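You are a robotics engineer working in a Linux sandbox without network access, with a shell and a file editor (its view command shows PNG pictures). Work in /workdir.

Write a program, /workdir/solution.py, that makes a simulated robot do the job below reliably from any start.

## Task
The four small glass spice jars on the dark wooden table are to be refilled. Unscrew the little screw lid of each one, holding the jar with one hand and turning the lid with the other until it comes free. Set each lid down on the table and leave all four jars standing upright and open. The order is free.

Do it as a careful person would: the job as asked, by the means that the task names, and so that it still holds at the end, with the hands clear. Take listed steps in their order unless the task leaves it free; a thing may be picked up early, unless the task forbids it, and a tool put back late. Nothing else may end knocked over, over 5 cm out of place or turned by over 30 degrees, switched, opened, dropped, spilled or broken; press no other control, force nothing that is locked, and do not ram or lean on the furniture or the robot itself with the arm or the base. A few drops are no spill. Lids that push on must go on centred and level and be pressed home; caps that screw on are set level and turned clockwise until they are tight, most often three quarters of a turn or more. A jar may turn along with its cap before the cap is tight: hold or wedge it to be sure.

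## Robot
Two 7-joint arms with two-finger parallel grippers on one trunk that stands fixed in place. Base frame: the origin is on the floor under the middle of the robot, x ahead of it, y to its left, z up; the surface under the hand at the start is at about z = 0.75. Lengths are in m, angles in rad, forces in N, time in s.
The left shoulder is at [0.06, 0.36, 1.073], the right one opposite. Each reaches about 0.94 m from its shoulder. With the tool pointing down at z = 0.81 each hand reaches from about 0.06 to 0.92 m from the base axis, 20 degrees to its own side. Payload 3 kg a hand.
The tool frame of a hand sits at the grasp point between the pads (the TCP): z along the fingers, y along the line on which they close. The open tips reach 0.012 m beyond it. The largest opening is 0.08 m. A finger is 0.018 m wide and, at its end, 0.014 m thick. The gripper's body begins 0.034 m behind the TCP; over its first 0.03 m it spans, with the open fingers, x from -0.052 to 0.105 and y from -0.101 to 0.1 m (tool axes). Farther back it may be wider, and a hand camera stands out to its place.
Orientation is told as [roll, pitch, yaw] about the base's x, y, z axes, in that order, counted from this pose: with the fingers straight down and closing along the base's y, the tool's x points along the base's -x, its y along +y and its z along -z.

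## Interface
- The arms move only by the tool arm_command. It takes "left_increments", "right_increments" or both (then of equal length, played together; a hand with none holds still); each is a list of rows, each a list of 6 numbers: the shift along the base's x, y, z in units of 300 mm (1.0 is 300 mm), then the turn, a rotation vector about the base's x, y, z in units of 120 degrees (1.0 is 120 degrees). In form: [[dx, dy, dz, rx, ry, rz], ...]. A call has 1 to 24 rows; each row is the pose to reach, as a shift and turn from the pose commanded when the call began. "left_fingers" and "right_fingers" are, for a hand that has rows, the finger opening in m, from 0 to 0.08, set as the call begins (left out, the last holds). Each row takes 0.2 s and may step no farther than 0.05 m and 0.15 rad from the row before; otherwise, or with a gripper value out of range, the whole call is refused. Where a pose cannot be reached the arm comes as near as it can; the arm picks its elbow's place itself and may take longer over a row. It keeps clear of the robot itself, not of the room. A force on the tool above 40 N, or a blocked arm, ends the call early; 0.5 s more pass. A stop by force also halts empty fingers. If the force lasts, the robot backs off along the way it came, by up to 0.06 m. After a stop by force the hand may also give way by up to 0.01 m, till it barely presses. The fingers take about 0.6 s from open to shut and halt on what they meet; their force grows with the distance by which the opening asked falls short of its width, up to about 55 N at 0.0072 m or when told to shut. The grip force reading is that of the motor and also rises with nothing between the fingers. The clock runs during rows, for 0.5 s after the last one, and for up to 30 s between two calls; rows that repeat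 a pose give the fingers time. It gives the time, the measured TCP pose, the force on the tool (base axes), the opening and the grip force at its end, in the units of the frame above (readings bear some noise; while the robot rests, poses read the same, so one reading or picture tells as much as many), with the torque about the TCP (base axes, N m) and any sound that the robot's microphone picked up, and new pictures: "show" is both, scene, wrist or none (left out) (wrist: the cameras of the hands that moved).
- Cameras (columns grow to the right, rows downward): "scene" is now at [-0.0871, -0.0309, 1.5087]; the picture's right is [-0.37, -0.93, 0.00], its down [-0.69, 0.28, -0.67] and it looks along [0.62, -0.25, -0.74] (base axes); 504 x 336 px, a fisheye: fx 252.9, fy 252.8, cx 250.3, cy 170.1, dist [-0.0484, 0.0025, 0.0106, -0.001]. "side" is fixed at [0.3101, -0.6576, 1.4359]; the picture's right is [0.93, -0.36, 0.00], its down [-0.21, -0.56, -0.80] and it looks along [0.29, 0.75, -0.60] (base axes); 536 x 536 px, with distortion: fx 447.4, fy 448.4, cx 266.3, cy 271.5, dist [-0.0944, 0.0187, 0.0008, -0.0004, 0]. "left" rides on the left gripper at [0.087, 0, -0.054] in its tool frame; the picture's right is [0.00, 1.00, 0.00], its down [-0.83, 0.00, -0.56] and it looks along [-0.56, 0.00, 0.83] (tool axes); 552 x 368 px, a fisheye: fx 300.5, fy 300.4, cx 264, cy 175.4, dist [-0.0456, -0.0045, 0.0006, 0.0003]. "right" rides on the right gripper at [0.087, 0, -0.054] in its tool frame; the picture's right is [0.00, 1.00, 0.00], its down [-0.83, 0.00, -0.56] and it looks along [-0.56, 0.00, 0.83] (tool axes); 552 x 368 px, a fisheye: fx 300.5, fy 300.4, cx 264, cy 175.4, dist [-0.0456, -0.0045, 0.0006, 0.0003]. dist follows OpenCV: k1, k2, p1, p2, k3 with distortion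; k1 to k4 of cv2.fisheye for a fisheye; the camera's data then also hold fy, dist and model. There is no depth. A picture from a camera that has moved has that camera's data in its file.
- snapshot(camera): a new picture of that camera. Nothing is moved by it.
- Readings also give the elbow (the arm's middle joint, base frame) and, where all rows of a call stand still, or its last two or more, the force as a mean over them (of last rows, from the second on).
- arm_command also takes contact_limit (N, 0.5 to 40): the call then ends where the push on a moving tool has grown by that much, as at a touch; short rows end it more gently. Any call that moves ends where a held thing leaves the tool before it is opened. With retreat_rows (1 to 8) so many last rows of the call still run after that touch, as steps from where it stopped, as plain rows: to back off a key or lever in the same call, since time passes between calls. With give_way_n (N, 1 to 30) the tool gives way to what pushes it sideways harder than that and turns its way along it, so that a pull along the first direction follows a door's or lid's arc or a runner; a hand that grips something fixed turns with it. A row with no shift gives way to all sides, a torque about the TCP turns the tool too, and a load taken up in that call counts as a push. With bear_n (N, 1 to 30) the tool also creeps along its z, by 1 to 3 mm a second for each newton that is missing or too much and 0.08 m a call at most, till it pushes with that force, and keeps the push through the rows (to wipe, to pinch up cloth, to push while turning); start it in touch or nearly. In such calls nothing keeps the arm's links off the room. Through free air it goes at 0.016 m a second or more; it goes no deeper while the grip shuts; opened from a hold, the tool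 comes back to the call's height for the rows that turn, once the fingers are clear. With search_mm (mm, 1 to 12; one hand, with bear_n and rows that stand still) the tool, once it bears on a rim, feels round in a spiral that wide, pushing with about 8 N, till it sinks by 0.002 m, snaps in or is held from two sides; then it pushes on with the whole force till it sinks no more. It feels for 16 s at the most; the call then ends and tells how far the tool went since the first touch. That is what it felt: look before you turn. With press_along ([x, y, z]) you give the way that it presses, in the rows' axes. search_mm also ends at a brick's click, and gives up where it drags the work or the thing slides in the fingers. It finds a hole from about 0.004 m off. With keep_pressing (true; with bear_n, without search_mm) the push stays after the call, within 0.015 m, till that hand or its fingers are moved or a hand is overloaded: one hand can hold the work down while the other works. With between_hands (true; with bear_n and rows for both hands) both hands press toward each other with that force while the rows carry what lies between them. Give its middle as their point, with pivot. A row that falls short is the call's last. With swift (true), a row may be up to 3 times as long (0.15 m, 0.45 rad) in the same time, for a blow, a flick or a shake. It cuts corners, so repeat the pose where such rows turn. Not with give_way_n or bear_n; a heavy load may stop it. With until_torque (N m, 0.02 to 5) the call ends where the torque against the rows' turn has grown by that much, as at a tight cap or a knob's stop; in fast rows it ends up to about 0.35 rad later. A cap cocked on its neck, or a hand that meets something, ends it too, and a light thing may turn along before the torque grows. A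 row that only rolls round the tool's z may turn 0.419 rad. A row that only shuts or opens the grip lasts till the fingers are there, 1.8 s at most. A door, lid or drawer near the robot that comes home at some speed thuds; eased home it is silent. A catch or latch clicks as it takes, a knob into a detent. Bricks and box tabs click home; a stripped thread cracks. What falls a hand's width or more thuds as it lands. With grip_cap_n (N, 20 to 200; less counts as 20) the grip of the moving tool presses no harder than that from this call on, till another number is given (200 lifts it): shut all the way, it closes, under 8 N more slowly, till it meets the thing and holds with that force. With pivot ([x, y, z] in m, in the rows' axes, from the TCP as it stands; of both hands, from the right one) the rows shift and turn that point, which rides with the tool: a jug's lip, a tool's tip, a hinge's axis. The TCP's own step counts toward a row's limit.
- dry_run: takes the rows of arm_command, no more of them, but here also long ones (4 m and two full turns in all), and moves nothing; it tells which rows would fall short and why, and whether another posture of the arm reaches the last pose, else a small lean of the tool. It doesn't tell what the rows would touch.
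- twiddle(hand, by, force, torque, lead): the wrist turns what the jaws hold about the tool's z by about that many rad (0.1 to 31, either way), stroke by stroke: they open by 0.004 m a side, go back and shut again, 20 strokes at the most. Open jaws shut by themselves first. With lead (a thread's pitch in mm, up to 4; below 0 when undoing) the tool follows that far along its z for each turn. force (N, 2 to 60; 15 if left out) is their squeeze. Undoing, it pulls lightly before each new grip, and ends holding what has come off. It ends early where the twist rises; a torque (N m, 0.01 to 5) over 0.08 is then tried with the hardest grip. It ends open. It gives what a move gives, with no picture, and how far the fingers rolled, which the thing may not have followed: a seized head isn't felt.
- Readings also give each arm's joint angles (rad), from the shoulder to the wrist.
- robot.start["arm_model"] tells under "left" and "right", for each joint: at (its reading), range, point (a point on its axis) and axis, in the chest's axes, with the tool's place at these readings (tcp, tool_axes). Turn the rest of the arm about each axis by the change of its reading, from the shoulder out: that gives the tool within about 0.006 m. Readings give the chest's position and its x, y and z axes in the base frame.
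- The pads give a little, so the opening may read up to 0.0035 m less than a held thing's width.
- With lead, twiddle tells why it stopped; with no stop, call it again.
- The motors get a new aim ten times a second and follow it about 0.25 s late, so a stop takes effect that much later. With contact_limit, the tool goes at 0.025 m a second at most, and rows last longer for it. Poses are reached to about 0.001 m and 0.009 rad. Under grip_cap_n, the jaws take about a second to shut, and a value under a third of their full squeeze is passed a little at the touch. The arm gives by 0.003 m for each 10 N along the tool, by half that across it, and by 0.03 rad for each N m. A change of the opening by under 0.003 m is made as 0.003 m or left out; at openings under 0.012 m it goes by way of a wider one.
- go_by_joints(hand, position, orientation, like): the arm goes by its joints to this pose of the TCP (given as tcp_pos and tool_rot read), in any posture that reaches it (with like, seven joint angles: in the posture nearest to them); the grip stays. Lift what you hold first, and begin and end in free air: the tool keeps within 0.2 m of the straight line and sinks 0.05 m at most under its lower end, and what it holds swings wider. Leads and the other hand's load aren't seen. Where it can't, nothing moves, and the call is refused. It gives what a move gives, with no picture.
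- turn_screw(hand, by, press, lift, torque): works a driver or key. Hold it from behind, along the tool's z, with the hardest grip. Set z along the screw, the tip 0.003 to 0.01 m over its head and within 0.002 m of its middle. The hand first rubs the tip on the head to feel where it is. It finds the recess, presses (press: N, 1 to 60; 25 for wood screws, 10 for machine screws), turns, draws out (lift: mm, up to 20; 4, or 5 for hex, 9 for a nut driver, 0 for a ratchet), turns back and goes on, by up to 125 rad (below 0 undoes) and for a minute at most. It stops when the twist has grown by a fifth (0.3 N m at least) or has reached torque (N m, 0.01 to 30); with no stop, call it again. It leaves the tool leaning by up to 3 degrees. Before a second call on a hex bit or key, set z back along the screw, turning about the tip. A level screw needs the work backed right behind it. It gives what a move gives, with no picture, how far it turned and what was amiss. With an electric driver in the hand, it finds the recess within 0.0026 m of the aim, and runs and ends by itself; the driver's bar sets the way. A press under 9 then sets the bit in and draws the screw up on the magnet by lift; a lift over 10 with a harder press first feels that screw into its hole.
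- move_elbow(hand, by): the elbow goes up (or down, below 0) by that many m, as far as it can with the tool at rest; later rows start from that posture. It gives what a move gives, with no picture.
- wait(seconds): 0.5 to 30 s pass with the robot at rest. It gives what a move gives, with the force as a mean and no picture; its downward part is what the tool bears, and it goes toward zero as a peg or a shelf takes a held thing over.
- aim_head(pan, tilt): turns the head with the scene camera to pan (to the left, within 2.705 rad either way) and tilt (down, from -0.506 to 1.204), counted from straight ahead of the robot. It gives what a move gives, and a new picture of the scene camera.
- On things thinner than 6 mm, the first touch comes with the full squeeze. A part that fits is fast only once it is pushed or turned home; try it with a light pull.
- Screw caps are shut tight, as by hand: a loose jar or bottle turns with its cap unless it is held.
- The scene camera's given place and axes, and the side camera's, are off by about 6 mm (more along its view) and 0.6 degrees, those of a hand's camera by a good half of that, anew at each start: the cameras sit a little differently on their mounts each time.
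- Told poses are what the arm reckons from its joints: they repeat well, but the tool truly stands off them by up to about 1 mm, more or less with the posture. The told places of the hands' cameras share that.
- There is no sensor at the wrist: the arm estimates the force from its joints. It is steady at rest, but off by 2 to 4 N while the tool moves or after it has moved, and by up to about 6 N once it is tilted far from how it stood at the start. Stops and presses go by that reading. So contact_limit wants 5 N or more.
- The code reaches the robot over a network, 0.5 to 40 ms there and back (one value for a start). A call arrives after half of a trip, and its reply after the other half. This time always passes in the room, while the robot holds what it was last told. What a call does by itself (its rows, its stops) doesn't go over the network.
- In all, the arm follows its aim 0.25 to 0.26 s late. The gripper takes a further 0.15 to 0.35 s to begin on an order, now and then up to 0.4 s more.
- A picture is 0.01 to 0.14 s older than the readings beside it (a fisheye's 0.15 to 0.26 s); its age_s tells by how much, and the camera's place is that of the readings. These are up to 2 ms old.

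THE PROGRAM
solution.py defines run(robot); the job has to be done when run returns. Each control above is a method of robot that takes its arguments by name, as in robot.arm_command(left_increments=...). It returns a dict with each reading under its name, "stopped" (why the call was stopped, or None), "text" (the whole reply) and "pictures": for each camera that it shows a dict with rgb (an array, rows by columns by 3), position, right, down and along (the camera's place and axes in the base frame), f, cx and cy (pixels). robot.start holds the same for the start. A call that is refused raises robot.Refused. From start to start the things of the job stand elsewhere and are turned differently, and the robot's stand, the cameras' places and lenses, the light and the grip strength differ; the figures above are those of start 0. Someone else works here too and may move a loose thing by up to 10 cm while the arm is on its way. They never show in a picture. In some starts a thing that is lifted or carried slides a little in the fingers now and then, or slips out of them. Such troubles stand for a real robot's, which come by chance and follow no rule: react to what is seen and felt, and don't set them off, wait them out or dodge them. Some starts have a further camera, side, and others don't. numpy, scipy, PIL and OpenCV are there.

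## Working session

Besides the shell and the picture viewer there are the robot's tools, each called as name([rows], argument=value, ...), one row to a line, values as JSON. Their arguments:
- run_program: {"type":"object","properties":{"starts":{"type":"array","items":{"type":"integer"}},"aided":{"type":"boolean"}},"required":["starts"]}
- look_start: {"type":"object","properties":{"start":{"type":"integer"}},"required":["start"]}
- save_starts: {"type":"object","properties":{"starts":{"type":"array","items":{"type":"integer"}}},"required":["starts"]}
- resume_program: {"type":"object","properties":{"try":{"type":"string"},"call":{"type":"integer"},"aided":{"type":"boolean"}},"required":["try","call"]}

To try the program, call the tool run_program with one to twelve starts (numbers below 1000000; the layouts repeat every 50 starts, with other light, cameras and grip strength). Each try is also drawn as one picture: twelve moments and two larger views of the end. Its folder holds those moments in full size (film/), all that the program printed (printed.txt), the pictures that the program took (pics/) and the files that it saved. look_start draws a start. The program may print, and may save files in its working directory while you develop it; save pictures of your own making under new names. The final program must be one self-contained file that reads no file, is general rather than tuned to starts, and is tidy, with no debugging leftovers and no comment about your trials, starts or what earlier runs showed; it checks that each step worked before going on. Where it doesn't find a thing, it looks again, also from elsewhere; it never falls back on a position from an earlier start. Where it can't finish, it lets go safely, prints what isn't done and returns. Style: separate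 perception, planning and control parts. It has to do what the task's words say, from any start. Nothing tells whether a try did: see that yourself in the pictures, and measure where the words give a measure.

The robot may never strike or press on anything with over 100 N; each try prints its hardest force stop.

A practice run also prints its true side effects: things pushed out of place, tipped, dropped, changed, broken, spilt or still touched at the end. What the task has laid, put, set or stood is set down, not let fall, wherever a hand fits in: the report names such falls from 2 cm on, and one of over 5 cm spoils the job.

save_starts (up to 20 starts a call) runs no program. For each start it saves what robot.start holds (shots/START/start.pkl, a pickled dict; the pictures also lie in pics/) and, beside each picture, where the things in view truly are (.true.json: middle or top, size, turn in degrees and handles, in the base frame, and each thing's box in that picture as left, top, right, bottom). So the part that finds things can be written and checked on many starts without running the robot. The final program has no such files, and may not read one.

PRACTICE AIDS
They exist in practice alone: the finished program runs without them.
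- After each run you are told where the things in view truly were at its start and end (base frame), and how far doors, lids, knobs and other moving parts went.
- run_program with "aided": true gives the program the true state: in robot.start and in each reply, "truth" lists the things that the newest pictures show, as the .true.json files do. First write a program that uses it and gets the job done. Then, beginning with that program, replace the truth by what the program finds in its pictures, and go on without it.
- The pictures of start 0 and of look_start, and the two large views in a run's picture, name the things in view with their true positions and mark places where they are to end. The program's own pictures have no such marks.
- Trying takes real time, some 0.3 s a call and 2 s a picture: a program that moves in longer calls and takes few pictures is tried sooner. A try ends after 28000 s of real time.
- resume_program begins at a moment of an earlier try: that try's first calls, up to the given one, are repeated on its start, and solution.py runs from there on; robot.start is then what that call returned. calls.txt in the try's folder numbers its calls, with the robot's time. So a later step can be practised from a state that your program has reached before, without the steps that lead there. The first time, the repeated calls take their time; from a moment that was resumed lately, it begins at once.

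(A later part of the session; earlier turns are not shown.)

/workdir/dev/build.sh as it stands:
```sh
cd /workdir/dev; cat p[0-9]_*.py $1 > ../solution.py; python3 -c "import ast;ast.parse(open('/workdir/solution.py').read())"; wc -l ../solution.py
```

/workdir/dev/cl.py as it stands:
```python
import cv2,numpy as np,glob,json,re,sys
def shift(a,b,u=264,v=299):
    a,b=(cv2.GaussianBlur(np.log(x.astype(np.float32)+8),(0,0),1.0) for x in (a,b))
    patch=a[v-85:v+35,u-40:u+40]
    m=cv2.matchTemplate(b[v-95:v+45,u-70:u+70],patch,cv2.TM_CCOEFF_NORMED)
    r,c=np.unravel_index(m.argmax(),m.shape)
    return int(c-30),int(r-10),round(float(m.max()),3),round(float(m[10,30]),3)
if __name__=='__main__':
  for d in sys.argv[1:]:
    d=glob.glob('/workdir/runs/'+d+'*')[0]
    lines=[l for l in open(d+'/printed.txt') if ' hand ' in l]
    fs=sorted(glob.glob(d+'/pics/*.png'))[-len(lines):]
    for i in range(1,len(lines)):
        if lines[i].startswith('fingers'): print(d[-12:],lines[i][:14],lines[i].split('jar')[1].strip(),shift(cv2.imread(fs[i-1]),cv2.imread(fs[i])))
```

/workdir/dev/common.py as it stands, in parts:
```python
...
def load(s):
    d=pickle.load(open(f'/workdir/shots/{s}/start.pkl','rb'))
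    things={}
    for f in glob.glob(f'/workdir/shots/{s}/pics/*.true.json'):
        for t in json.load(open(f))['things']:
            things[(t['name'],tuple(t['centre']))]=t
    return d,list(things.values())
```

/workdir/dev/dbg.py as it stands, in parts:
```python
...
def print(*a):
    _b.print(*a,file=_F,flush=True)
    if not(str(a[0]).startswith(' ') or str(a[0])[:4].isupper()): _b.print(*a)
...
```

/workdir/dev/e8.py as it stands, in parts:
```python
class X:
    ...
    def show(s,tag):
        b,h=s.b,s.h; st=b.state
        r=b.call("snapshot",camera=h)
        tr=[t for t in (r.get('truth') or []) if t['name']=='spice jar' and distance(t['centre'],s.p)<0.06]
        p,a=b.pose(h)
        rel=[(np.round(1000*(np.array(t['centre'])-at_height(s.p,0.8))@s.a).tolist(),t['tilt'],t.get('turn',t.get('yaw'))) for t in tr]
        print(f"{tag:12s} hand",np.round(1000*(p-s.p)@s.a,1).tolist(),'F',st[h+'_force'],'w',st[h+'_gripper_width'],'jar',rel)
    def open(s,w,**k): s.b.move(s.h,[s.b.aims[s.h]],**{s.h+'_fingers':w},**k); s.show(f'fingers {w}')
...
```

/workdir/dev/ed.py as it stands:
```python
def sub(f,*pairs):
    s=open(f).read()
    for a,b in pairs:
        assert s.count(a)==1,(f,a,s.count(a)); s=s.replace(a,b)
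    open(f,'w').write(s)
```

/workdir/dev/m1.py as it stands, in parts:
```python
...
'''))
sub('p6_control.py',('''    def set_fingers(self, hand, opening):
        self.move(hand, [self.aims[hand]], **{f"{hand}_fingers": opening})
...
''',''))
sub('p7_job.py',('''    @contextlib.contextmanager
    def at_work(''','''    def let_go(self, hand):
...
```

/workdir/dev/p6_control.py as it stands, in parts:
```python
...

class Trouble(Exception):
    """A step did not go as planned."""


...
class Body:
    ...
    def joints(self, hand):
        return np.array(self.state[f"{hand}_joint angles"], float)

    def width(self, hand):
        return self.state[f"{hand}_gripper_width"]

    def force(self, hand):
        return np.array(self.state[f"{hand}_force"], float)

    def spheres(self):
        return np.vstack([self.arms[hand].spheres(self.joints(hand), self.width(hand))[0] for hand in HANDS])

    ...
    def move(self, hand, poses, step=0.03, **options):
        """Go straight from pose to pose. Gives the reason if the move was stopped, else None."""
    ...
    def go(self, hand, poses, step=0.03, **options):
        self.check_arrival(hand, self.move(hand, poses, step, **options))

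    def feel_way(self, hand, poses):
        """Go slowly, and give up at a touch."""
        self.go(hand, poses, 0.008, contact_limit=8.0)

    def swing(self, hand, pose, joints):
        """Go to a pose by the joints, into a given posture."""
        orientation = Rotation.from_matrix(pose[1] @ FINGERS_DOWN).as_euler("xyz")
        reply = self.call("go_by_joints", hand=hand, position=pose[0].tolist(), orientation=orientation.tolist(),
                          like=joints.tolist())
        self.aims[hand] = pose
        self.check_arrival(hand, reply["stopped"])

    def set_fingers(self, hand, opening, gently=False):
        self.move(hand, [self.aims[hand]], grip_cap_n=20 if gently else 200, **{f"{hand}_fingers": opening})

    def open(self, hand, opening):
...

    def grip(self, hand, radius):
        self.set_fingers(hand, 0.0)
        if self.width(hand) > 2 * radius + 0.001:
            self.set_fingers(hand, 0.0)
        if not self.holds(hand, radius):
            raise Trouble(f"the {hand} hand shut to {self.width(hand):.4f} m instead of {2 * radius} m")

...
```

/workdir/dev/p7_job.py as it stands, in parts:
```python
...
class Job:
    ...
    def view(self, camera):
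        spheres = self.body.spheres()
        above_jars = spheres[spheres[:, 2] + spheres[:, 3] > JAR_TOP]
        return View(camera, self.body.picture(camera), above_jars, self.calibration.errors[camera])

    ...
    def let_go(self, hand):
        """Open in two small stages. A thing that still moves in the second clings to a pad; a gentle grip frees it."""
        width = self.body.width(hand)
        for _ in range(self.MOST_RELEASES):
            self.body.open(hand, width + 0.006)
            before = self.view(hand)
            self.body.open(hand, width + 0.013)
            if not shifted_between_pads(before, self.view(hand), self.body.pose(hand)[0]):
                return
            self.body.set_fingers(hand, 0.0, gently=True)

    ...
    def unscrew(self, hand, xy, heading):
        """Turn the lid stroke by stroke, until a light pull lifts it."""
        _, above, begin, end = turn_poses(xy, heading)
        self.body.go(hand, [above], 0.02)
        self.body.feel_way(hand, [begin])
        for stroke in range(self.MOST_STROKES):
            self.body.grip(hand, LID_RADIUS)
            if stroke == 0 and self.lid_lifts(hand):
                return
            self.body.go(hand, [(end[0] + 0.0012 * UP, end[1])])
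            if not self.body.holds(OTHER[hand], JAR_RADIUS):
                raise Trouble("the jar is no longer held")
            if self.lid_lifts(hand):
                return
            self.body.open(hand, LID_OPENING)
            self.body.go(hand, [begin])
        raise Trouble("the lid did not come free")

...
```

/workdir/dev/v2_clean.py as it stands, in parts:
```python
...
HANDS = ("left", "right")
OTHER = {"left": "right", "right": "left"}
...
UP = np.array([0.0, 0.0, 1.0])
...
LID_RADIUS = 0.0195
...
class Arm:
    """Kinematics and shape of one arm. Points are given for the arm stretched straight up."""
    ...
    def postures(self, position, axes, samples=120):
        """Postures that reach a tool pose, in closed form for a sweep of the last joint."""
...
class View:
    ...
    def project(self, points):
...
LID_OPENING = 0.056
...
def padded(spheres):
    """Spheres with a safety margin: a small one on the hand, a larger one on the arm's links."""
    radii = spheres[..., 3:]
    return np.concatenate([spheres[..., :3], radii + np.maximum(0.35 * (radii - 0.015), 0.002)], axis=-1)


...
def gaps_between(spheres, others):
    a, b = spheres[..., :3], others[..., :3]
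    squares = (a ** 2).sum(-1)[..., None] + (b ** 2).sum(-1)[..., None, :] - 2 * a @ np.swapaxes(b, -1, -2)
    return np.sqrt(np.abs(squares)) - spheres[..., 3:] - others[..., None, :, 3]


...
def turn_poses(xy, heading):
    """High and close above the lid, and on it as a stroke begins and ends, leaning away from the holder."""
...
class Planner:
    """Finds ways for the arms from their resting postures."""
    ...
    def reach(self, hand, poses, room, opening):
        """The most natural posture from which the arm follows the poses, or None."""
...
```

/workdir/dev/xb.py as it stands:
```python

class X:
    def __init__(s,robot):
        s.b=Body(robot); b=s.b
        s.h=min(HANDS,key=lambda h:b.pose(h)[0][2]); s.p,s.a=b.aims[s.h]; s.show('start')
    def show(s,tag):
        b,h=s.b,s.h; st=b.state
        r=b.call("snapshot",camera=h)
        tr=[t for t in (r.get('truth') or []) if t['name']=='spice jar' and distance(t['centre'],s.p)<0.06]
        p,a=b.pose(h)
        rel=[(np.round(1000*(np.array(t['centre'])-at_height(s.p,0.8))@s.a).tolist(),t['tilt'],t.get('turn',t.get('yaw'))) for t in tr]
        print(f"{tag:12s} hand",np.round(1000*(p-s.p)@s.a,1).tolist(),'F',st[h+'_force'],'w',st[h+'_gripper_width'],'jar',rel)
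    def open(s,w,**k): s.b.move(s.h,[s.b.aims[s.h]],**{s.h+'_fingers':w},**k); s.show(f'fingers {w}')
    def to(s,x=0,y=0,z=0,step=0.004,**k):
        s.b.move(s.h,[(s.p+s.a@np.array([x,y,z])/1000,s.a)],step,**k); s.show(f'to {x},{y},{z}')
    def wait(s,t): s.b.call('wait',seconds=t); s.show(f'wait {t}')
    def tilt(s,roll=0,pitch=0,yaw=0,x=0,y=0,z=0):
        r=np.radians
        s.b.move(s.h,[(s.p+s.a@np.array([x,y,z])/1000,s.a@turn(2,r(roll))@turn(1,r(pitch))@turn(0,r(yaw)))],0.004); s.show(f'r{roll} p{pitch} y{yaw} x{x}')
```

```bash
cd /workdir/dev; cat > m2.py <<'EOF'
from ed import sub
sub('p6_control.py',('''    def set_fingers(self, hand, opening, gently=False):
        self.move(hand, [self.aims[hand]], grip_cap_n=20 if gently else 200, **{f"{hand}_fingers": opening})
''','''    def set_fingers(self, hand, opening, force=FULL_GRIP):
        self.move(hand, [self.aims[hand]], grip_cap_n=force, **{f"{hand}_fingers": opening})
'''),('''    def grip(self, hand, radius):
        self.set_fingers(hand, 0.0)
        if self.width(hand) > 2 * radius + 0.001:
            self.set_fingers(hand, 0.0)
''','''    def grip(self, hand, radius, force=LIGHT_GRIP):
        self.set_fingers(hand, 0.0, force)
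        if self.width(hand) > 2 * radius + 0.001:
            self.set_fingers(hand, 0.0, force)
'''),('''class Trouble(Exception):''','''LIGHT_GRIP, FULL_GRIP = 25.0, 200.0


class Trouble(Exception):'''))
sub('p7_job.py',('''self.body.set_fingers(hand, 0.0, gently=True)''','''self.body.set_fingers(hand, 0.0, LIGHT_GRIP)'''),
('''self.body.grip(hand, LID_RADIUS)''','''self.body.grip(hand, LID_RADIUS, FULL_GRIP)'''))
EOF
PYTHONPATH=. python3 m2.py
cat >> dbg.py <<'EOF'
_sbp=shifted_between_pads
def shifted_between_pads(before,after,g):
    column, row = np.rint(before.project(g)).astype(int)
    first, second = (cv2.GaussianBlur(np.log(view.rgb + 8.0), (0, 0), 1.0) for view in (before, after))
    m = cv2.matchTemplate(second[row - 95:row + 40, column - 70:column + 70], first[row - 85:row + 30, column - 40:column + 40], cv2.TM_CCOEFF_NORMED)
    r=_sbp(before,after,g)
    print('SHIFT',r,(int(column),int(row)),int(m.max(0).argmax()-30),round(float(m.max()),3),round(float(m[10,30]),3),'alt',round(float(max(m[:,:26].max(),m[:,35:].max())),3))
    return r
EOF
sh build.sh dbg.py; grep -n "^489\|48[0-9]\.[0-9] s" ../runs/039_start307/calls.txt | head -20
```

```text
1659 ../solution.py
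427:427 480.5 s arm_command
428:428 481.6 s arm_command
429:429 482.7 s arm_command
430:430 482.7 s snapshot
431:431 483.4 s arm_command
432:432 485.0 s arm_command
433:433 486.5 s arm_command
434:434 488.4 s arm_command
435:435 489.5 s arm_command
436:436 489.5 s snapshot
437:437 489.5 s snapshot
489:489 541.2 s arm_command
1393:1393 1480.8 s arm_command
1394:1394 1482.2 s arm_command
1395:1395 1483.1 s arm_command
1396:1396 1483.1 s snapshot
1397:1397 1483.8 s arm_command
1398:1398 1485.4 s arm_command
1399:1399 1486.9 s arm_command
1400:1400 1488.0 s arm_command
```

run_program(starts=[520,307,534,536,538,539])

```text
start 520: the program ran to its end; ended at 445 s after 299 calls; force stops 0; side effects: none; picture: runs/040_start520/film.png
truly, at the start (base frame, m): spice jar middle [0.353, 0.042, 0.8], turned 37.0 degrees; spice jar middle [0.401, 0.18, 0.8], turned -45.0 degrees; spice jar middle [0.623, 0.147, 0.8], turned 21.0 degrees; spice jar middle [0.503, -0.093, 0.8], turned 178.0 degrees; pumpkin middle [0.532, 0.479, 0.837], turned -96.0 degrees; lid middle [0.503, -0.093, 0.844], turned 178.0 degrees; lid middle [0.623, 0.147, 0.844], turned 21.0 degrees; lid middle [0.401, 0.18, 0.844], turned -45.0 degrees; walnut middle [0.819, -0.136, 0.771], turned 174.0 degrees; walnut middle [0.828, -0.054, 0.772], turned -103.0 degrees; walnut middle [0.826, -0.184, 0.771], turned 24.0 degrees; lid middle [0.353, 0.042, 0.844], turned 37.0 degrees; quince middle [0.869, 0.392, 0.797], turned -60.0 degrees; walnut middle [0.859, -0.11, 0.771], turned 23.0 degrees; quince middle [0.859, 0.298, 0.797], turned -162.0 degrees; walnut middle [0.853, -0.015, 0.771], turned -84.0 degrees
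truly, at the end (base frame, m): spice jar middle [0.354, 0.039, 0.8], turned 42.0 degrees; spice jar middle [0.402, 0.181, 0.8], turned -45.0 degrees; spice jar middle [0.623, 0.147, 0.8], turned 23.0 degrees; spice jar middle [0.503, -0.094, 0.8], turned 177.0 degrees
All four jars stand open, and their lids lie on the table.

start 307: the program ran to its end; ended at 417 s after 278 calls; force stops 0; side effects: none; picture: runs/040_start307/film.png
truly, at the start (base frame, m): spice jar middle [0.494, -0.224, 0.8], turned 105.0 degrees; spice jar middle [0.36, -0.099, 0.8], turned -22.0 degrees; spice jar middle [0.523, 0.164, 0.8], turned -139.0 degrees; spice jar middle [0.673, -0.088, 0.8], turned 169.0 degrees; lid middle [0.523, 0.164, 0.844], turned -139.0 degrees; lid middle [0.494, -0.224, 0.844], turned 105.0 degrees; lid middle [0.673, -0.088, 0.844], turned 169.0 degrees; quince middle [0.825, 0.292, 0.795], turned -172.0 degrees; lid middle [0.36, -0.099, 0.844], turned -22.0 degrees; pumpkin middle [0.476, 0.528, 0.837], turned -89.0 degrees; quince middle [0.822, 0.388, 0.797], turned -155.0 degrees; walnut middle [0.854, 0.077, 0.771], turned -77.0 degrees; walnut middle [0.835, 0.035, 0.772], turned -96.0 degrees; walnut middle [0.897, 0.122, 0.772], turned 70.0 degrees; quince middle [0.918, 0.293, 0.797], turned -20.0 degrees; walnut middle [0.876, 0.033, 0.771], turned -169.0 degrees
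truly, at the end (base frame, m): spice jar middle [0.492, -0.225, 0.8], turned 109.0 degrees; spice jar middle [0.36, -0.099, 0.8], turned -22.0 degrees; spice jar middle [0.523, 0.163, 0.8], turned -139.0 degrees; spice jar middle [0.673, -0.088, 0.8], turned 170.0 degrees
All four jars stand open, and their lids lie on the table.

start 534: the program ran to its end; ended at 792 s after 522 calls; force stops 0; side effects: none; picture: runs/040_start534/film.png
truly, at the start (base frame, m): spice jar middle [0.553, 0.056, 0.8], turned 176.0 degrees; spice jar middle [0.62, 0.165, 0.8], turned -108.0 degrees; spice jar middle [0.687, 0.481, 0.8], turned 62.0 degrees; spice jar middle [0.693, 0.324, 0.8], turned 143.0 degrees; lid middle [0.553, 0.056, 0.844], turned 176.0 degrees; lid middle [0.62, 0.165, 0.844], turned -108.0 degrees; pumpkin middle [0.503, 0.484, 0.837], turned -85.0 degrees; lid middle [0.687, 0.481, 0.844], turned 62.0 degrees; lid middle [0.693, 0.324, 0.844], turned 143.0 degrees
truly, at the end (base frame, m): spice jar middle [0.554, 0.055, 0.8], turned 177.0 degrees; spice jar middle [0.623, 0.165, 0.8], turned -105.0 degrees; spice jar middle [0.693, 0.482, 0.8], turned 56.0 degrees; spice jar middle [0.693, 0.312, 0.8], turned 151.0 degrees
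All four jars stand open, and their lids lie on the table.

start 536: the program ran to its end; ended at 556 s after 362 calls; force stops 0; side effects: none; picture: runs/040_start536/film.png
truly, at the start (base frame, m): spice jar middle [0.465, -0.033, 0.8], turned -128.0 degrees; spice jar middle [0.571, -0.036, 0.8], turned 164.0 degrees; spice jar middle [0.529, 0.245, 0.8], turned -59.0 degrees; spice jar middle [0.683, -0.168, 0.8], turned -180.0 degrees; lid middle [0.529, 0.245, 0.844], turned -59.0 degrees; lid middle [0.465, -0.033, 0.844], turned -128.0 degrees; lid middle [0.683, -0.168, 0.844], turned -180.0 degrees; lid middle [0.571, -0.036, 0.844], turned 164.0 degrees; pumpkin middle [0.478, 0.445, 0.837], turned -88.0 degrees; quince middle [0.83, 0.212, 0.795], turned -171.0 degrees; quince middle [0.825, 0.308, 0.797], turned -155.0 degrees; quince middle [0.823, 0.402, 0.797], turned -53.0 degrees; quince crate middle [0.871, 0.356, 0.8], turned -88.0 degrees; quince middle [0.922, 0.214, 0.797], turned -20.0 degrees; quince middle [0.918, 0.31, 0.799], turned 48.0 degrees; quince middle [0.82, 0.499, 0.797], turned 119.0 degrees
truly, at the end (base frame, m): spice jar middle [0.462, -0.032, 0.8], turned -124.0 degrees; spice jar middle [0.579, -0.049, 0.8], turned 175.0 degrees; spice jar middle [0.528, 0.247, 0.8], turned -55.0 degrees; spice jar middle [0.683, -0.169, 0.8], turned -179.0 degrees; pumpkin middle [0.478, 0.445, 0.837], turned -88.0 degrees
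All four jars stand open, and their lids lie on the table.

start 538: the program ran to its end; ended at 486 s after 317 calls; force stops 0; side effects: none; picture: runs/040_start538/film.png
truly, at the start (base frame, m): spice jar middle [0.565, 0.098, 0.8], turned -87.0 degrees; spice jar middle [0.357, 0.208, 0.8], turned -1.0 degrees; spice jar middle [0.632, 0.122, 0.8], turned 54.0 degrees; spice jar middle [0.501, -0.044, 0.8], turned -121.0 degrees; lid middle [0.357, 0.208, 0.844], turned -1.0 degrees; pumpkin middle [0.455, 0.46, 0.837], turned -89.0 degrees; lid middle [0.501, -0.044, 0.844], turned -121.0 degrees; lid middle [0.565, 0.098, 0.844], turned -87.0 degrees; lid middle [0.632, 0.122, 0.844], turned 54.0 degrees; walnut middle [0.817, -0.114, 0.771], turned -179.0 degrees; walnut middle [0.83, -0.161, 0.771], turned 31.0 degrees; walnut middle [0.815, -0.032, 0.772], turned -96.0 degrees; walnut middle [0.853, -0.083, 0.771], turned 30.0 degrees; walnut middle [0.873, -0.128, 0.771], turned -169.0 degrees; walnut middle [0.857, -0.033, 0.771], turned -169.0 degrees; walnut middle [0.835, 0.011, 0.771], turned -77.0 degrees
truly, at the end (base frame, m): spice jar middle [0.567, 0.101, 0.8], turned -69.0 degrees; spice jar middle [0.357, 0.208, 0.8], turned -1.0 degrees; spice jar middle [0.634, 0.122, 0.8], turned 54.0 degrees; spice jar middle [0.5, -0.045, 0.8], turned -123.0 degrees; pumpkin middle [0.455, 0.46, 0.837], turned -89.0 degrees
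All four jars stand open, and their lids lie on the table.

start 539: the program ran to its end; ended at 648 s after 431 calls; force stops 0; side effects: none; picture: runs/040_start539/film.png
truly, at the start (base frame, m): spice jar middle [0.578, 0.064, 0.8], turned 159.0 degrees; spice jar middle [0.624, -0.049, 0.8], turned -68.0 degrees; spice jar middle [0.698, 0.111, 0.8], turned -18.0 degrees; spice jar middle [0.718, -0.131, 0.8], turned -36.0 degrees; lid middle [0.718, -0.131, 0.844], turned -36.0 degrees; lid middle [0.698, 0.111, 0.844], turned -18.0 degrees; lid middle [0.624, -0.049, 0.844], turned -68.0 degrees; lid middle [0.578, 0.064, 0.844], turned 159.0 degrees; pumpkin middle [0.541, 0.465, 0.837], turned -95.0 degrees; quince middle [0.871, 0.29, 0.797], turned -161.0 degrees; quince middle [0.864, 0.194, 0.795], turned -178.0 degrees; walnut middle [0.847, -0.192, 0.771], turned 25.0 degrees; walnut middle [0.839, -0.145, 0.771], turned 175.0 degrees; quince middle [0.879, 0.384, 0.797], turned -59.0 degrees; walnut middle [0.846, -0.063, 0.772], turned -102.0 degrees; walnut middle [0.878, -0.118, 0.771], turned 24.0 degrees
truly, at the end (base frame, m): spice jar middle [0.579, 0.064, 0.8], turned 161.0 degrees; spice jar middle [0.627, -0.049, 0.8], turned -52.0 degrees; spice jar middle [0.713, 0.111, 0.8], turned -16.0 degrees; spice jar middle [0.719, -0.132, 0.8], turned -36.0 degrees
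Looking again, because the lid slid out of the left hand.
Looking again, because the lid slid out of the left hand.
All four jars stand open, and their lids lie on the table.
```

```bash
cd /workdir/runs; grep -h SHIFT 040_*/trace.txt | awk '{print $2,$5}' | sort | uniq -c; grep -h SHIFT 040_*/trace.txt | awk '{print $6-$9, $0}' | sort -n | head -5; grep -B6 -A8 "SHIFT True" 040_*/trace.txt | cut -c1-200 | head -60; grep -n -B14 "Looking again" 040_start539/trace.txt | cut -c1-190
```

```text
      3 False -1
      3 False -2
     62 False 0
      1 False 1
      2 True -4
      2 True -5
      1 True -6
      1 True -9
      1 True 10
0 SHIFT True (259, 297) -6 0.865 0.768 alt 0.865
0 SHIFT True (260, 296) -9 0.886 0.65 alt 0.886
0 SHIFT True (264, 307) -5 0.992 0.962 alt 0.992
0 SHIFT True (273, 290) -5 0.931 0.796 alt 0.931
0 SHIFT True (273, 290) 10 0.752 0.424 alt 0.752
040_start520/trace.txt-SHIFT False (265, 298) 0 0.999 0.999 alt 0.995
040_start520/trace.txt-    t=121.8 open_jar arm l p=[0.4801, 0.0402, 0.7643] F=[0.6, -0.5, 1.0] Tz=-0.11 w=0.0557 oF=[-3.1, 0.6, 1.7] ow=0.0427  
040_start520/trace.txt-    t=124.7 open_jar arm l p=[0.4802, 0.0407, 0.9999] F=[0.6, -0.6, -1.6] Tz=-0.22 w=0.0557 oF=[-3.3, 0.7, 1.0] ow=0.0427  
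040_start520/trace.txt-    t=127.3 rest go_ l p=[0.3995, 0.3304, 1.2303] F=[1.8, -0.6, -0.5] Tz=-0.18 w=0.0557 oF=[-3.7, 0.6, 0.8] ow=0.0427  
040_start520/trace.txt-    t=128.4 open_jar arm r p=[0.3532, 0.0416, 0.8137] F=[-3.3, 0.7, 0.8] Tz=-0.53 w=0.0486 oF=[2.2, -0.5, -0.7] ow=0.0557  
040_start520/trace.txt-    t=129.3 open_jar arm r p=[0.3532, 0.0416, 0.8137] F=[-3.3, 0.6, 0.9] Tz=-0.55 w=0.0557 oF=[2.1, -0.5, -0.5] ow=0.0557  
040_start520/trace.txt:SHIFT True (273, 290) 10 0.752 0.424 alt 0.752
040_start520/trace.txt-    t=131.1 open_jar arm r p=[0.3533, 0.0416, 0.8138] F=[-3.2, 1.4, 0.9] Tz=-0.59 w=0.0429 oF=[2.2, -0.5, -0.6] ow=0.0557  
040_start520/trace.txt-    t=132.4 open_jar arm r p=[0.3533, 0.0416, 0.8138] F=[-2.9, 1.2, 0.8] Tz=-0.57 w=0.0488 oF=[2.0, -0.5, -0.6] ow=0.0557  
040_start520/trace.txt-    t=133.8 open_jar arm r p=[0.3533, 0.0416, 0.8138] F=[-2.9, 1.1, 1.0] Tz=-0.58 w=0.0559 oF=[2.0, -0.5, -0.6] ow=0.0557  
040_start520/trace.txt-SHIFT False (273, 290) 0 0.994 0.994 alt 0.852
040_start520/trace.txt-    t=134.9 open_jar arm r p=[0.3533, 0.0416, 0.8138] F=[-3.0, 1.1, 1.0] Tz=-0.59 w=0.07 oF=[2.0, -0.5, -0.7] ow=0.0557  
040_start520/trace.txt-    t=137.4 open_jar arm r p=[0.3529, 0.0412, 1.001] F=[-1.6, 0.0, 0.9] Tz=-0.37 w=0.07 oF=[1.0, -0.9, 0.4] ow=0.0557  
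040_start520/trace.txt-    t=141.8 rest go_ r p=[0.3997, -0.3303, 1.2302] F=[0.0, 1.0, -0.2] Tz=0.0 w=0.07 oF=[0.1, -0.7, -0.2] ow=0.0557  
040_start520/trace.txt-SURVEY t=143 P[[0.51, 0.46, 0.11]] S[0.622, 0.146]3:1.47 O[0.353, 0.042]3:0.91 S[0.502, -0.093]3:1.14 S[0.402, 0.181]3:0.98 L[0.478, 0.039]2:0.67
--
040_start520/trace.txt-SHIFT False (266, 298) 0 0.999 0.999 alt 0.992
040_start520/trace.txt-    t=221.9 open_jar arm l p=[0.4801, 0.1802, 0.7644] F=[0.6, 0.1, 1.4] Tz=-0.16 w=0.0559 oF=[-2.4, 1.3, 2.1] ow=0.0414  
040_start520/trace.txt-    t=224.9 open_jar arm l p=[0.48, 0.1799, 0.9997] F=[-1.2, 0.2, -0.8] Tz=-0.09 w=0.0559 oF=[-2.7, 1.2, 1.4] ow=0.0414  
040_start520/trace.txt-    t=228.4 rest go_ l p=[0.4002, 0.3298, 1.2299] F=[0.4, -0.5, -1.1] Tz=-0.02 w=0.0559 oF=[-2.8, 1.7, 0.9] ow=0.0414  
040_start520/trace.txt-    t=229.5 open_jar arm r p=[0.4007, 0.181, 0.8136] F=[-2.9, 2.0, 1.4] Tz=0.06 w=0.0475 oF=[0.4, -0.5, -1.0] ow=0.0559  
040_start520/trace.txt-    t=230.7 open_jar arm r p=[0.4006, 0.181, 0.8135] F=[-3.2, 1.5, 0.9] Tz=0.06 w=0.0546 oF=[0.3, -0.4, -1.1] ow=0.0559  
040_start520/trace.txt:SHIFT True (273, 290) -5 0.931 0.796 alt 0.931
040_start520/trace.txt-    t=232.2 open_jar arm r p=[0.4007, 0.181, 0.8136] F=[-2.8, 1.4, 0.9] Tz=0.06 w=0.0414 oF=[0.4, -0.4, -1.1] ow=0.0559  
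040_start520/trace.txt-    t=233.4 open_jar arm r p=[0.4007, 0.181, 0.8136] F=[-2.8, 1.5, 0.9] Tz=0.06 w=0.0473 oF=[0.4, -0.4, -1.1] ow=0.0559  
040_start520/trace.txt-    t=234.5 open_jar arm r p=[0.4007, 0.181, 0.8136] F=[-2.9, 1.3, 0.9] Tz=0.07 w=0.0543 oF=[0.3, -0.4, -1.1] ow=0.0559  
040_start520/trace.txt-SHIFT False (272, 290) 0 0.995 0.995 alt 0.837
040_start520/trace.txt-    t=235.7 open_jar arm r p=[0.4007, 0.181, 0.8136] F=[-2.9, 1.6, 0.8] Tz=0.05 w=0.0704 oF=[0.3, -0.4, -1.1] ow=0.0559  
040_start520/trace.txt-    t=238.2 open_jar arm r p=[0.4012, 0.1803, 0.9999] F=[-1.4, 0.5, 1.0] Tz=0.14 w=0.0704 oF=[-0.6, -0.1, -0.3] ow=0.0559  
040_start520/trace.txt-    t=241.5 rest go_ r p=[0.3999, -0.33, 1.23] F=[0.8, 0.0, -1.1] Tz=0.02 w=0.0704 oF=[1.1, -1.0, -1.0] ow=0.0559  
040_start520/trace.txt-SURVEY t=243 P[[0.51, 0.46, 0.11]] S[0.622, 0.146]3:1.47 O[0.354, 0.042]3:0.93 S[0.502, -0.092]3:1.16 O[0.403, 0.18]3:1.00 L[0.479, 0.04]2:0.65 L[0.477, 0.18]2:0.41
--
040_start520/trace.txt-SHIFT False (266, 298) 0 0.998 0.998 alt 0.984
040_start520/trace.txt-    t=320.3 open_jar arm l p=[0.6, 0.22, 0.7641] F=[0.3, 0.3, 1.7] Tz=0.11 w=0.0559 oF=[-4.1, 0.2, 1.1] ow=0.0414  
040_start520/trace.txt-    t=323.4 open_jar arm l p=[0.5999, 0.2202, 1.0004] F=[-0.7, -1.7, 0.1] Tz=0.02 w=0.0559 oF=[-3.7, 0.1, 1.0] ow=0.0414  
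040_start520/trace.txt-    t=325.4 rest go_ l p=[0.4, 0.3304, 1.2301] F=[0.0, -0.8, 0.0] Tz=-0.03 w=0.0559 oF=[-4.0, -0.1, 1.4] ow=0.0414  
040_start520/trace.txt-    t=326.9 open_jar arm r p=[0.6229, 0.147, 0.8133] F=[-4.1, 0.4, 1.4] Tz=-0.57 w=0.0475 oF=[-0.1, -0.7, -0.2] ow=0.0559  
040_start520/trace.txt-    t=327.8 open_jar arm r p=[0.6229, 0.147, 0.8133] F=[-3.8, 0.6, 1.3] Tz=-0.58 w=0.0546 oF=[0.0, -0.7, 0.1] ow=0.0559  
040_start520/trace.txt:SHIFT True (273, 290) -4 0.945 0.831 alt 0.933
040_start520/trace.txt-    t=329.6 open_jar arm r p=[0.6227, 0.147, 0.8136] F=[-3.3, 0.2, 3.9] Tz=-0.68 w=0.0416 oF=[0.1, -0.7, -0.1] ow=0.0559  
040_start520/trace.txt-    t=330.7 open_jar arm r p=[0.6226, 0.1471, 0.8122] F=[-2.9, 1.2, 1.9] Tz=-0.61 w=0.0475 oF=[0.0, -0.7, -0.1] ow=0.0559  
040_start520/trace.txt-    t=331.6 open_jar arm r p=[0.6226, 0.147, 0.8127] F=[-2.8, 1.1, 1.7] Tz=-0.56 w=0.0546 oF=[0.0, -0.6, -0.1] ow=0.0559  
040_start520/trace.txt-SHIFT False (273, 289) -2 0.943 0.605 alt 0.887
040_start520/trace.txt-    t=332.8 open_jar arm r p=[0.6226, 0.147, 0.8127] F=[-3.0, 1.0, 1.5] Tz=-0.6 w=0.0704 oF=[0.1, -0.7, -0.1] ow=0.0559  
040_start520/trace.txt-    t=335.3 open_jar arm r p=[0.623, 0.1469, 0.9994] F=[-2.8, 0.7, 1.2] Tz=-0.59 w=0.0704 oF=[0.4, -0.4, -0.9] ow=0.0559  
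040_start520/trace.txt-    t=338.7 rest go_ r p=[0.3996, -0.3303, 1.23] F=[-0.5, 0.8, -0.2] Tz=0.05 w=0.0704 oF=[0.4, -1.6, 0.1] ow=0.0559  
040_start520/trace.txt-    t=343.0 survey arm l p=[0.4195, 0.1203, 1.0998] F=[-0.2, 0.3, 0.6] Tz=0.08 w=0.0559 oF=[0.0, 0.7, -0.6] ow=0.0704  
--
040_start534/trace.txt-SHIFT False (262, 308) 0 0.997 0.997 alt 0.988
040_start534/trace.txt-    t=583.0 open_jar arm r p=[0.5205, -0.0401, 0.7644] F=[0.5, 0.4, 0.1] Tz=0.15 w=0.0558 oF=[-3.2, -1.8, -1.6] ow=0.0416  
040_start534/trace.txt-    t=585.9 open_jar arm r p=[0.5199, -0.0397, 1.0005] F=[1.2, -0.1, -1.0] Tz=0.09 w=0.0558 oF=[-3.1, -2.0, -1.9] ow=0.0416  
040_start534/trace.txt-    t=588.0 rest go_ r p=[0.3998, -0.3299, 1.23] F=[2.0, 0.8, -1.4] Tz=0.01 w=0.0558 oF=[-3.5, -1.5, -1.4] ow=0.0416  
040_start534/trace.txt-    t=589.5 open_jar arm l p=[0.5538, 0.0577, 0.8129] F=[-3.1, -1.8, -0.7] Tz=0.29 w=0.0475 oF=[1.5, 0.5, -1.9] ow=0.0558  
040_start534/trace.txt-    t=590.6 open_jar arm l p=[0.5537, 0.0576, 0.8129] F=[-3.7, -1.6, -1.1] Tz=0.28 w=0.0545 oF=[1.4, 0.6, -1.8] ow=0.0558  
040_start534/trace.txt:SHIFT True (260, 296) -9 0.886 0.65 alt 0.886
040_start534/trace.txt-    t=592.1 open_jar arm l p=[0.5539, 0.0576, 0.813] F=[-3.8, -1.4, -1.2] Tz=0.28 w=0.0416 oF=[1.4, 0.5, -1.9] ow=0.0558  
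040_start534/trace.txt-    t=593.2 open_jar arm l p=[0.5539, 0.0576, 0.813] F=[-3.8, -1.4, -1.3] Tz=0.29 w=0.0479 oF=[1.5, 0.6, -1.7] ow=0.0558  
040_start534/trace.txt-    t=594.2 open_jar arm l p=[0.5539, 0.0576, 0.813] F=[-3.8, -1.4, -1.3] Tz=0.29 w=0.0548 oF=[1.5, 0.5, -1.8] ow=0.0558  
040_start534/trace.txt-SHIFT False (260, 297) 0 0.993 0.993 alt 0.807
040_start534/trace.txt-    t=595.1 open_jar arm l p=[0.5539, 0.0576, 0.813] F=[-3.7, -1.4, -1.2] Tz=0.28 w=0.0696 oF=[1.3, 0.4, -1.8] ow=0.0558  
215-    t=366.5 lay_lid_down arm l p=[0.6229, -0.0483, 0.886] F=[1.5, 0.5, -3.1] Tz=-0.19 w=0.0277 oF=[-2.1, 1.8, 3.0] ow=0.0418 stopped in row 4 (left hand): the held thing left the tool; t
216-    t=368.0 open_jar arm l p=[0.6229, -0.0481, 0.8862] F=[1.6, 0.3, -3.0] Tz=-0.2 w=0.0563 oF=[-2.4, 1.5, 3.6] ow=0.0418  
217-    t=369.8 open_jar arm l p=[0.6233, -0.0478, 1.0005] F=[2.2, -0.5, -2.7] Tz=-0.23 w=0.0563 oF=[-2.5, 1.5, 3.8] ow=0.0418  
218-    t=372.4 rest go_ l p=[0.3998, 0.3298, 1.2299] F=[1.5, 0.2, -3.1] Tz=0.02 w=0.0563 oF=[-2.4, 0.5, 3.4] ow=0.0418  
219-    t=373.9 open_jar arm r p=[0.6214, -0.0498, 0.8134] F=[-2.4, 0.7, 2.5] Tz=-0.18 w=0.0479 oF=[1.2, 0.0, -3.1] ow=0.0563  
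220-    t=375.1 open_jar arm r p=[0.6214, -0.0498, 0.8134] F=[-2.1, 0.5, 2.4] Tz=-0.19 w=0.0551 oF=[1.2, 0.1, -3.0] ow=0.0563  
221-SHIFT True (264, 307) -5 0.992 0.962 alt 0.992
222-    t=376.6 open_jar arm r p=[0.6213, -0.0496, 0.8135] F=[-1.4, 0.3, 2.1] Tz=-0.11 w=0.0418 oF=[1.3, 0.1, -3.0] ow=0.0563  
223-    t=377.7 open_jar arm r p=[0.6213, -0.0496, 0.8135] F=[-1.3, 0.1, 2.2] Tz=-0.11 w=0.0479 oF=[1.2, 0.1, -2.9] ow=0.0563  
224-    t=378.8 open_jar arm r p=[0.6213, -0.0496, 0.8135] F=[-1.4, 0.2, 2.1] Tz=-0.11 w=0.0549 oF=[1.2, 0.1, -3.0] ow=0.0563  
225-SHIFT False (264, 307) 0 0.996 0.996 alt 0.97
226-    t=379.9 open_jar arm r p=[0.6213, -0.0496, 0.8135] F=[-1.4, 0.2, 2.1] Tz=-0.11 w=0.0699 oF=[1.3, 0.0, -3.0] ow=0.0563  
227-    t=382.4 open_jar arm r p=[0.6213, -0.0507, 1.0005] F=[-3.2, -1.1, 1.3] Tz=-0.28 w=0.0699 oF=[1.7, 0.3, -3.6] ow=0.0563  
228-    t=386.6 rest go_ r p=[0.3997, -0.3303, 1.2304] F=[-1.7, -0.7, -1.4] Tz=0.14 w=0.0699 oF=[1.1, -0.9, -3.5] ow=0.0563  
229:Looking again, because the lid slid out of the left hand.
--
300-    t=516.8 lid_lifts arm l p=[0.5769, 0.0629, 0.8592] F=[3.5, -2.8, -3.9] Tz=-0.31 w=0.0389 oF=[-2.4, 2.7, -0.1] ow=0.0422  
301-LID_LIFTS True
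302-    t=518.2 lay_lid_down arm l p=[0.5767, 0.0627, 0.8863] F=[1.2, -1.3, -3.4] Tz=-0.2 w=0.0389 oF=[-3.1, 2.3, 1.1] ow=0.0422  
303-    t=520.7 lay_lid_down arm l p=[0.4597, 0.2199, 0.8857] F=[2.3, -2.3, -4.3] Tz=-0.02 w=0.0389 oF=[-2.1, 2.0, 0.0] ow=0.0422  
304-    t=522.8 lay_lid_down arm l p=[0.46, 0.2208, 0.8418] F=[2.6, 0.2, -2.5] Tz=-0.04 w=0.0275 oF=[-2.2, 1.5, 0.0] ow=0.0422 stopped in row 6 (left hand): the held thing left the tool; the
305-    t=524.5 open_jar arm l p=[0.4601, 0.2207, 0.8422] F=[2.6, -0.4, -2.4] Tz=-0.12 w=0.0563 oF=[-2.5, 1.4, 0.5] ow=0.0422  
306-    t=526.6 open_jar arm l p=[0.4601, 0.2205, 1.0004] F=[2.1, -1.4, -4.1] Tz=-0.17 w=0.0563 oF=[-2.4, 1.3, 1.1] ow=0.0422  
307-    t=529.1 rest go_ l p=[0.4001, 0.3301, 1.2301] F=[2.4, -1.3, -1.7] Tz=-0.05 w=0.0563 oF=[0.2, -0.6, 0.8] ow=0.0422  
308-    t=530.2 open_jar arm r p=[0.5754, 0.0631, 0.8128] F=[0.0, -0.5, 1.8] Tz=0.23 w=0.0483 oF=[2.4, -1.2, -1.7] ow=0.0563  
309-    t=531.1 open_jar arm r p=[0.5754, 0.0631, 0.8128] F=[0.0, -0.5, 1.7] Tz=0.23 w=0.0553 oF=[2.4, -1.3, -1.6] ow=0.0563  
310-SHIFT False (264, 307) 0 0.994 0.994 alt 0.853
311-    t=532.0 open_jar arm r p=[0.5754, 0.0631, 0.8128] F=[0.0, -0.6, 1.7] Tz=0.24 w=0.0702 oF=[2.4, -1.2, -1.7] ow=0.0563  
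312-    t=534.5 open_jar arm r p=[0.5753, 0.0623, 1.0] F=[-1.4, -1.0, 1.2] Tz=0.07 w=0.0702 oF=[2.4, -0.6, -2.3] ow=0.0563  
313-    t=538.7 rest go_ r p=[0.3996, -0.3299, 1.2305] F=[0.8, -1.0, -2.1] Tz=0.04 w=0.0702 oF=[1.5, 0.1, -2.3] ow=0.0563  
314:Looking again, because the lid slid out of the left hand.
```

```bash
cd /workdir/dev; cat > cl2.py <<'EOF'
import pickle,sys,glob,numpy as np,cv2
from cl import shift
out=[]
for d in sorted(glob.glob('/workdir/runs/'+sys.argv[1]+'*')):
    L=pickle.load(open(d+'/log.pkl','rb'))
    for a,b in zip(L,L[1:]):
        (ca,pa),(cb,pb)=list(a['pictures'].items())[0],list(b['pictures'].items())[0]
        if ca==cb and ca!='scene' and 0.005<b['state'][ca+'_gripper_width']-a['state'][ca+'_gripper_width']<0.009 and b['state']['time']-a['state']['time']<2:
            s=shift(pa['rgb'],pb['rgb'])
            if abs(s[0])>3:
                print(d[-12:],a['state']['time'],s)
                out.append(np.hstack([p['rgb'][160:368,150:390] for p in (pa,pb)]))
while len(out)%3: out.append(np.zeros_like(out[0]))
im=np.vstack([np.hstack(out[i:i+3]) for i in range(0,len(out),3)])
cv2.imwrite('t.png',(255*(im[...,::-1]/255)**0.65).astype(np.uint8))
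EOF
python3 cl2.py 040
```

```text
040_start520 128.4 (10, 8, 0.789, 0.406)
040_start520 229.5 (-5, 0, 0.945, 0.829)
040_start520 326.9 (-4, -1, 0.97, 0.902)
040_start534 589.5 (-8, -1, 0.889, 0.659)
040_start534 622.0 (-5, -5, 0.856, 0.789)
040_start539 373.9 (-5, 1, 0.993, 0.961)
```

View /workdir/dev/t.png

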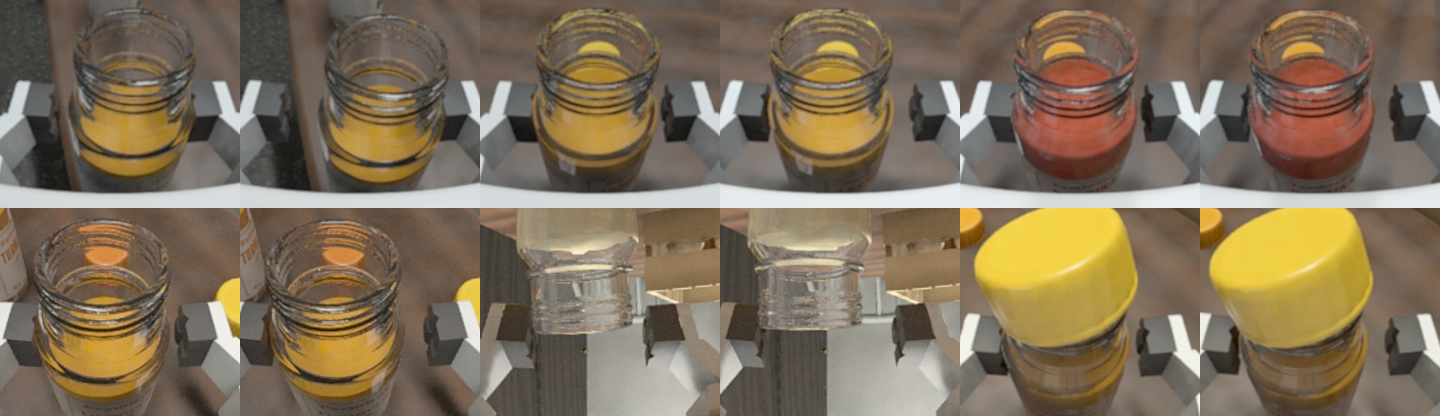

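```bash
cd /workdir/dev; cat xb.py > e8.py; cat >> e8.py <<'EOF'
def run(robot):
    x=X(robot); b=x.b; h=x.h; o=OTHER[h]
    x.open(0.048); x.open(0.055); x.open(0,grip_cap_n=25)
    heading=np.degrees(np.arctan2(x.a[1,2],x.a[0,2]))
    xy=(x.p-0.003*x.a[:,2])[:2]
    poses=turn_poses(xy,heading)
    class R:
        def admits(s,arm,path,opening=0.08):
            sp=arm.spheres(path,opening)[:,Arm.MOVING]
            return gaps_between(padded(sp),padded(b.arms[h].spheres(b.joints(h),0.043)[0])).min()>0 and (sp[...,2]-sp[...,3]).min()>0.8
    pl=Planner(b.arms,{k:b.joints(k) for k in HANDS})
    r=pl.reach(o,poses,R(),LID_OPENING)
    b.swing(o,r.poses[0],r.postures[0]); b.go(o,[poses[1]],0.02); b.feel_way(o,[(poses[2][0]-0.003*UP,poses[2][1])])
    b.set_fingers(o,0.0,200); print(b.width(o)); x.show('held')
    for w in (0.046,0.05,0.054,0.058,0.064):
        x.open(w); print('   ',b.force(o),b.width(o))
    b.open(o,b.width(o)+0.006); x.show('o1'); b.open(o,0.056); x.show('o2')
EOF
sh build.sh e8.py
```

```text
1642 ../solution.py
```

resume_program(try="039_start307", call=433, aided=true)

```text
start 307: the program crashed; ended at 491 s after 7 calls; force stops 0; side effects: spice jar is still touched; picture: runs/041_start307/film.png
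truly, at the start (base frame, m): spice jar middle [0.494, -0.224, 0.8], turned 105.0 degrees; spice jar middle [0.36, -0.099, 0.8], turned -22.0 degrees; spice jar middle [0.523, 0.164, 0.8], turned -139.0 degrees; spice jar middle [0.673, -0.088, 0.8], turned 169.0 degrees; lid middle [0.523, 0.164, 0.844], turned -139.0 degrees; lid middle [0.494, -0.224, 0.844], turned 105.0 degrees; lid middle [0.673, -0.088, 0.844], turned 169.0 degrees; quince middle [0.825, 0.292, 0.795], turned -172.0 degrees; lid middle [0.36, -0.099, 0.844], turned -22.0 degrees; pumpkin middle [0.476, 0.528, 0.837], turned -89.0 degrees; quince middle [0.822, 0.388, 0.797], turned -155.0 degrees; walnut middle [0.854, 0.077, 0.771], turned -77.0 degrees; walnut middle [0.835, 0.035, 0.772], turned -96.0 degrees; walnut middle [0.897, 0.122, 0.772], turned 70.0 degrees; quince middle [0.918, 0.293, 0.797], turned -20.0 degrees; walnut middle [0.876, 0.033, 0.771], turned -169.0 degrees
truly, at the end (base frame, m): spice jar middle [0.494, -0.224, 0.8], turned 105.0 degrees; spice jar middle [0.36, -0.093, 0.8], turned -19.0 degrees; spice jar middle [0.523, 0.164, 0.8], turned -139.0 degrees; spice jar middle [0.673, -0.088, 0.8], turned 169.0 degrees; lid middle [0.494, -0.224, 0.844], turned 105.0 degrees; lid middle [0.541, -0.159, 0.759], turned -23.0 degrees; lid middle [0.523, 0.164, 0.844], turned -139.0 degrees; lid middle [0.673, -0.088, 0.844], turned 169.0 degrees
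start        hand [0.0, 0.0, 0.0] F [1.1, -0.6, 3.6] w 0.0416 jar [([-0.0, -0.0, -2.0], 2, -10.0)]
fingers 0.048 hand [-0.1, 0.0, 0.0] F [0.4, -0.1, -0.8] w 0.0477 jar [([-0.0, -2.0, -5.0], 2, -19.0)]
fingers 0.055 hand [-0.1, 0.0, 0.0] F [0.5, 0.0, -0.5] w 0.0547 jar [([-0.0, -6.0, -6.0], 2, -20.0)]
fingers 0    hand [-0.1, -0.0, -0.1] F [0.5, 0.4, 0.0] w 0.0426 jar [([-0.0, -0.0, -6.0], 2, -19.0)]
Traceback (most recent call last):
  File "solution.py", line 1638, in run
    b.swing(o,r.poses[0],r.postures[0]); b.go(o,[poses[1]],0.02); b.feel_way(o,[(poses[2][0]-0.003*UP,poses[2][1])])
              ^^^^^^^
AttributeError: 'NoneType' object has no attribute 'poses'
```

resume_program(try="033_start520", call=228, aided=true)

```text
start 520: the program crashed; ended at 300 s after 7 calls; force stops 0; side effects: spice jar is still touched; picture: runs/042_start520/film.png
truly, at the start (base frame, m): spice jar middle [0.353, 0.042, 0.8], turned 37.0 degrees; spice jar middle [0.401, 0.18, 0.8], turned -45.0 degrees; spice jar middle [0.623, 0.147, 0.8], turned 21.0 degrees; spice jar middle [0.503, -0.093, 0.8], turned 178.0 degrees; pumpkin middle [0.532, 0.479, 0.837], turned -96.0 degrees; lid middle [0.503, -0.093, 0.844], turned 178.0 degrees; lid middle [0.623, 0.147, 0.844], turned 21.0 degrees; lid middle [0.401, 0.18, 0.844], turned -45.0 degrees; walnut middle [0.819, -0.136, 0.771], turned 174.0 degrees; walnut middle [0.828, -0.054, 0.772], turned -103.0 degrees; walnut middle [0.826, -0.184, 0.771], turned 24.0 degrees; lid middle [0.353, 0.042, 0.844], turned 37.0 degrees; quince middle [0.869, 0.392, 0.797], turned -60.0 degrees; walnut middle [0.859, -0.11, 0.771], turned 23.0 degrees; quince middle [0.859, 0.298, 0.797], turned -162.0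 degrees; walnut middle [0.853, -0.015, 0.771], turned -84.0 degrees
truly, at the end (base frame, m): spice jar middle [0.353, 0.041, 0.8], turned 38.0 degrees; spice jar middle [0.399, 0.18, 0.801], turned -52.0 degrees; spice jar middle [0.623, 0.147, 0.8], turned 21.0 degrees; spice jar middle [0.503, -0.093, 0.8], turned 178.0 degrees; lid middle [0.477, 0.18, 0.759], turned -83.0 degrees; lid middle [0.48, 0.038, 0.759], turned -40.0 degrees; lid middle [0.623, 0.147, 0.844], turned 21.0 degrees; lid middle [0.503, -0.093, 0.844], turned 178.0 degrees; pumpkin middle [0.532, 0.479, 0.837], turned -96.0 degrees
start        hand [0.0, 0.0, 0.0] F [-0.8, 1.3, 1.0] w 0.0416 jar [([1.0, 1.0, -1.0], 2, -47.0)]
fingers 0.048 hand [-0.1, -0.2, -1.1] F [-2.1, 2.8, 0.5] w 0.0475 jar [([1.0, -2.0, -5.0], 2, -52.0)]
fingers 0.055 hand [-0.2, -0.1, 0.0] F [-2.1, 2.1, -0.5] w 0.0546 jar [([1.0, -5.0, -5.0], 2, -56.0)]
fingers 0    hand [-0.2, -0.0, -0.1] F [-2.1, 1.5, 0.2] w 0.0425 jar [([1.0, 1.0, -3.0], 2, -52.0)]
Traceback (most recent call last):
  File "solution.py", line 1638, in run
    b.swing(o,r.poses[0],r.postures[0]); b.go(o,[poses[1]],0.02); b.feel_way(o,[(poses[2][0]-0.003*UP,poses[2][1])])
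              ^^^^^^^
AttributeError: 'NoneType' object has no attribute 'poses'
```

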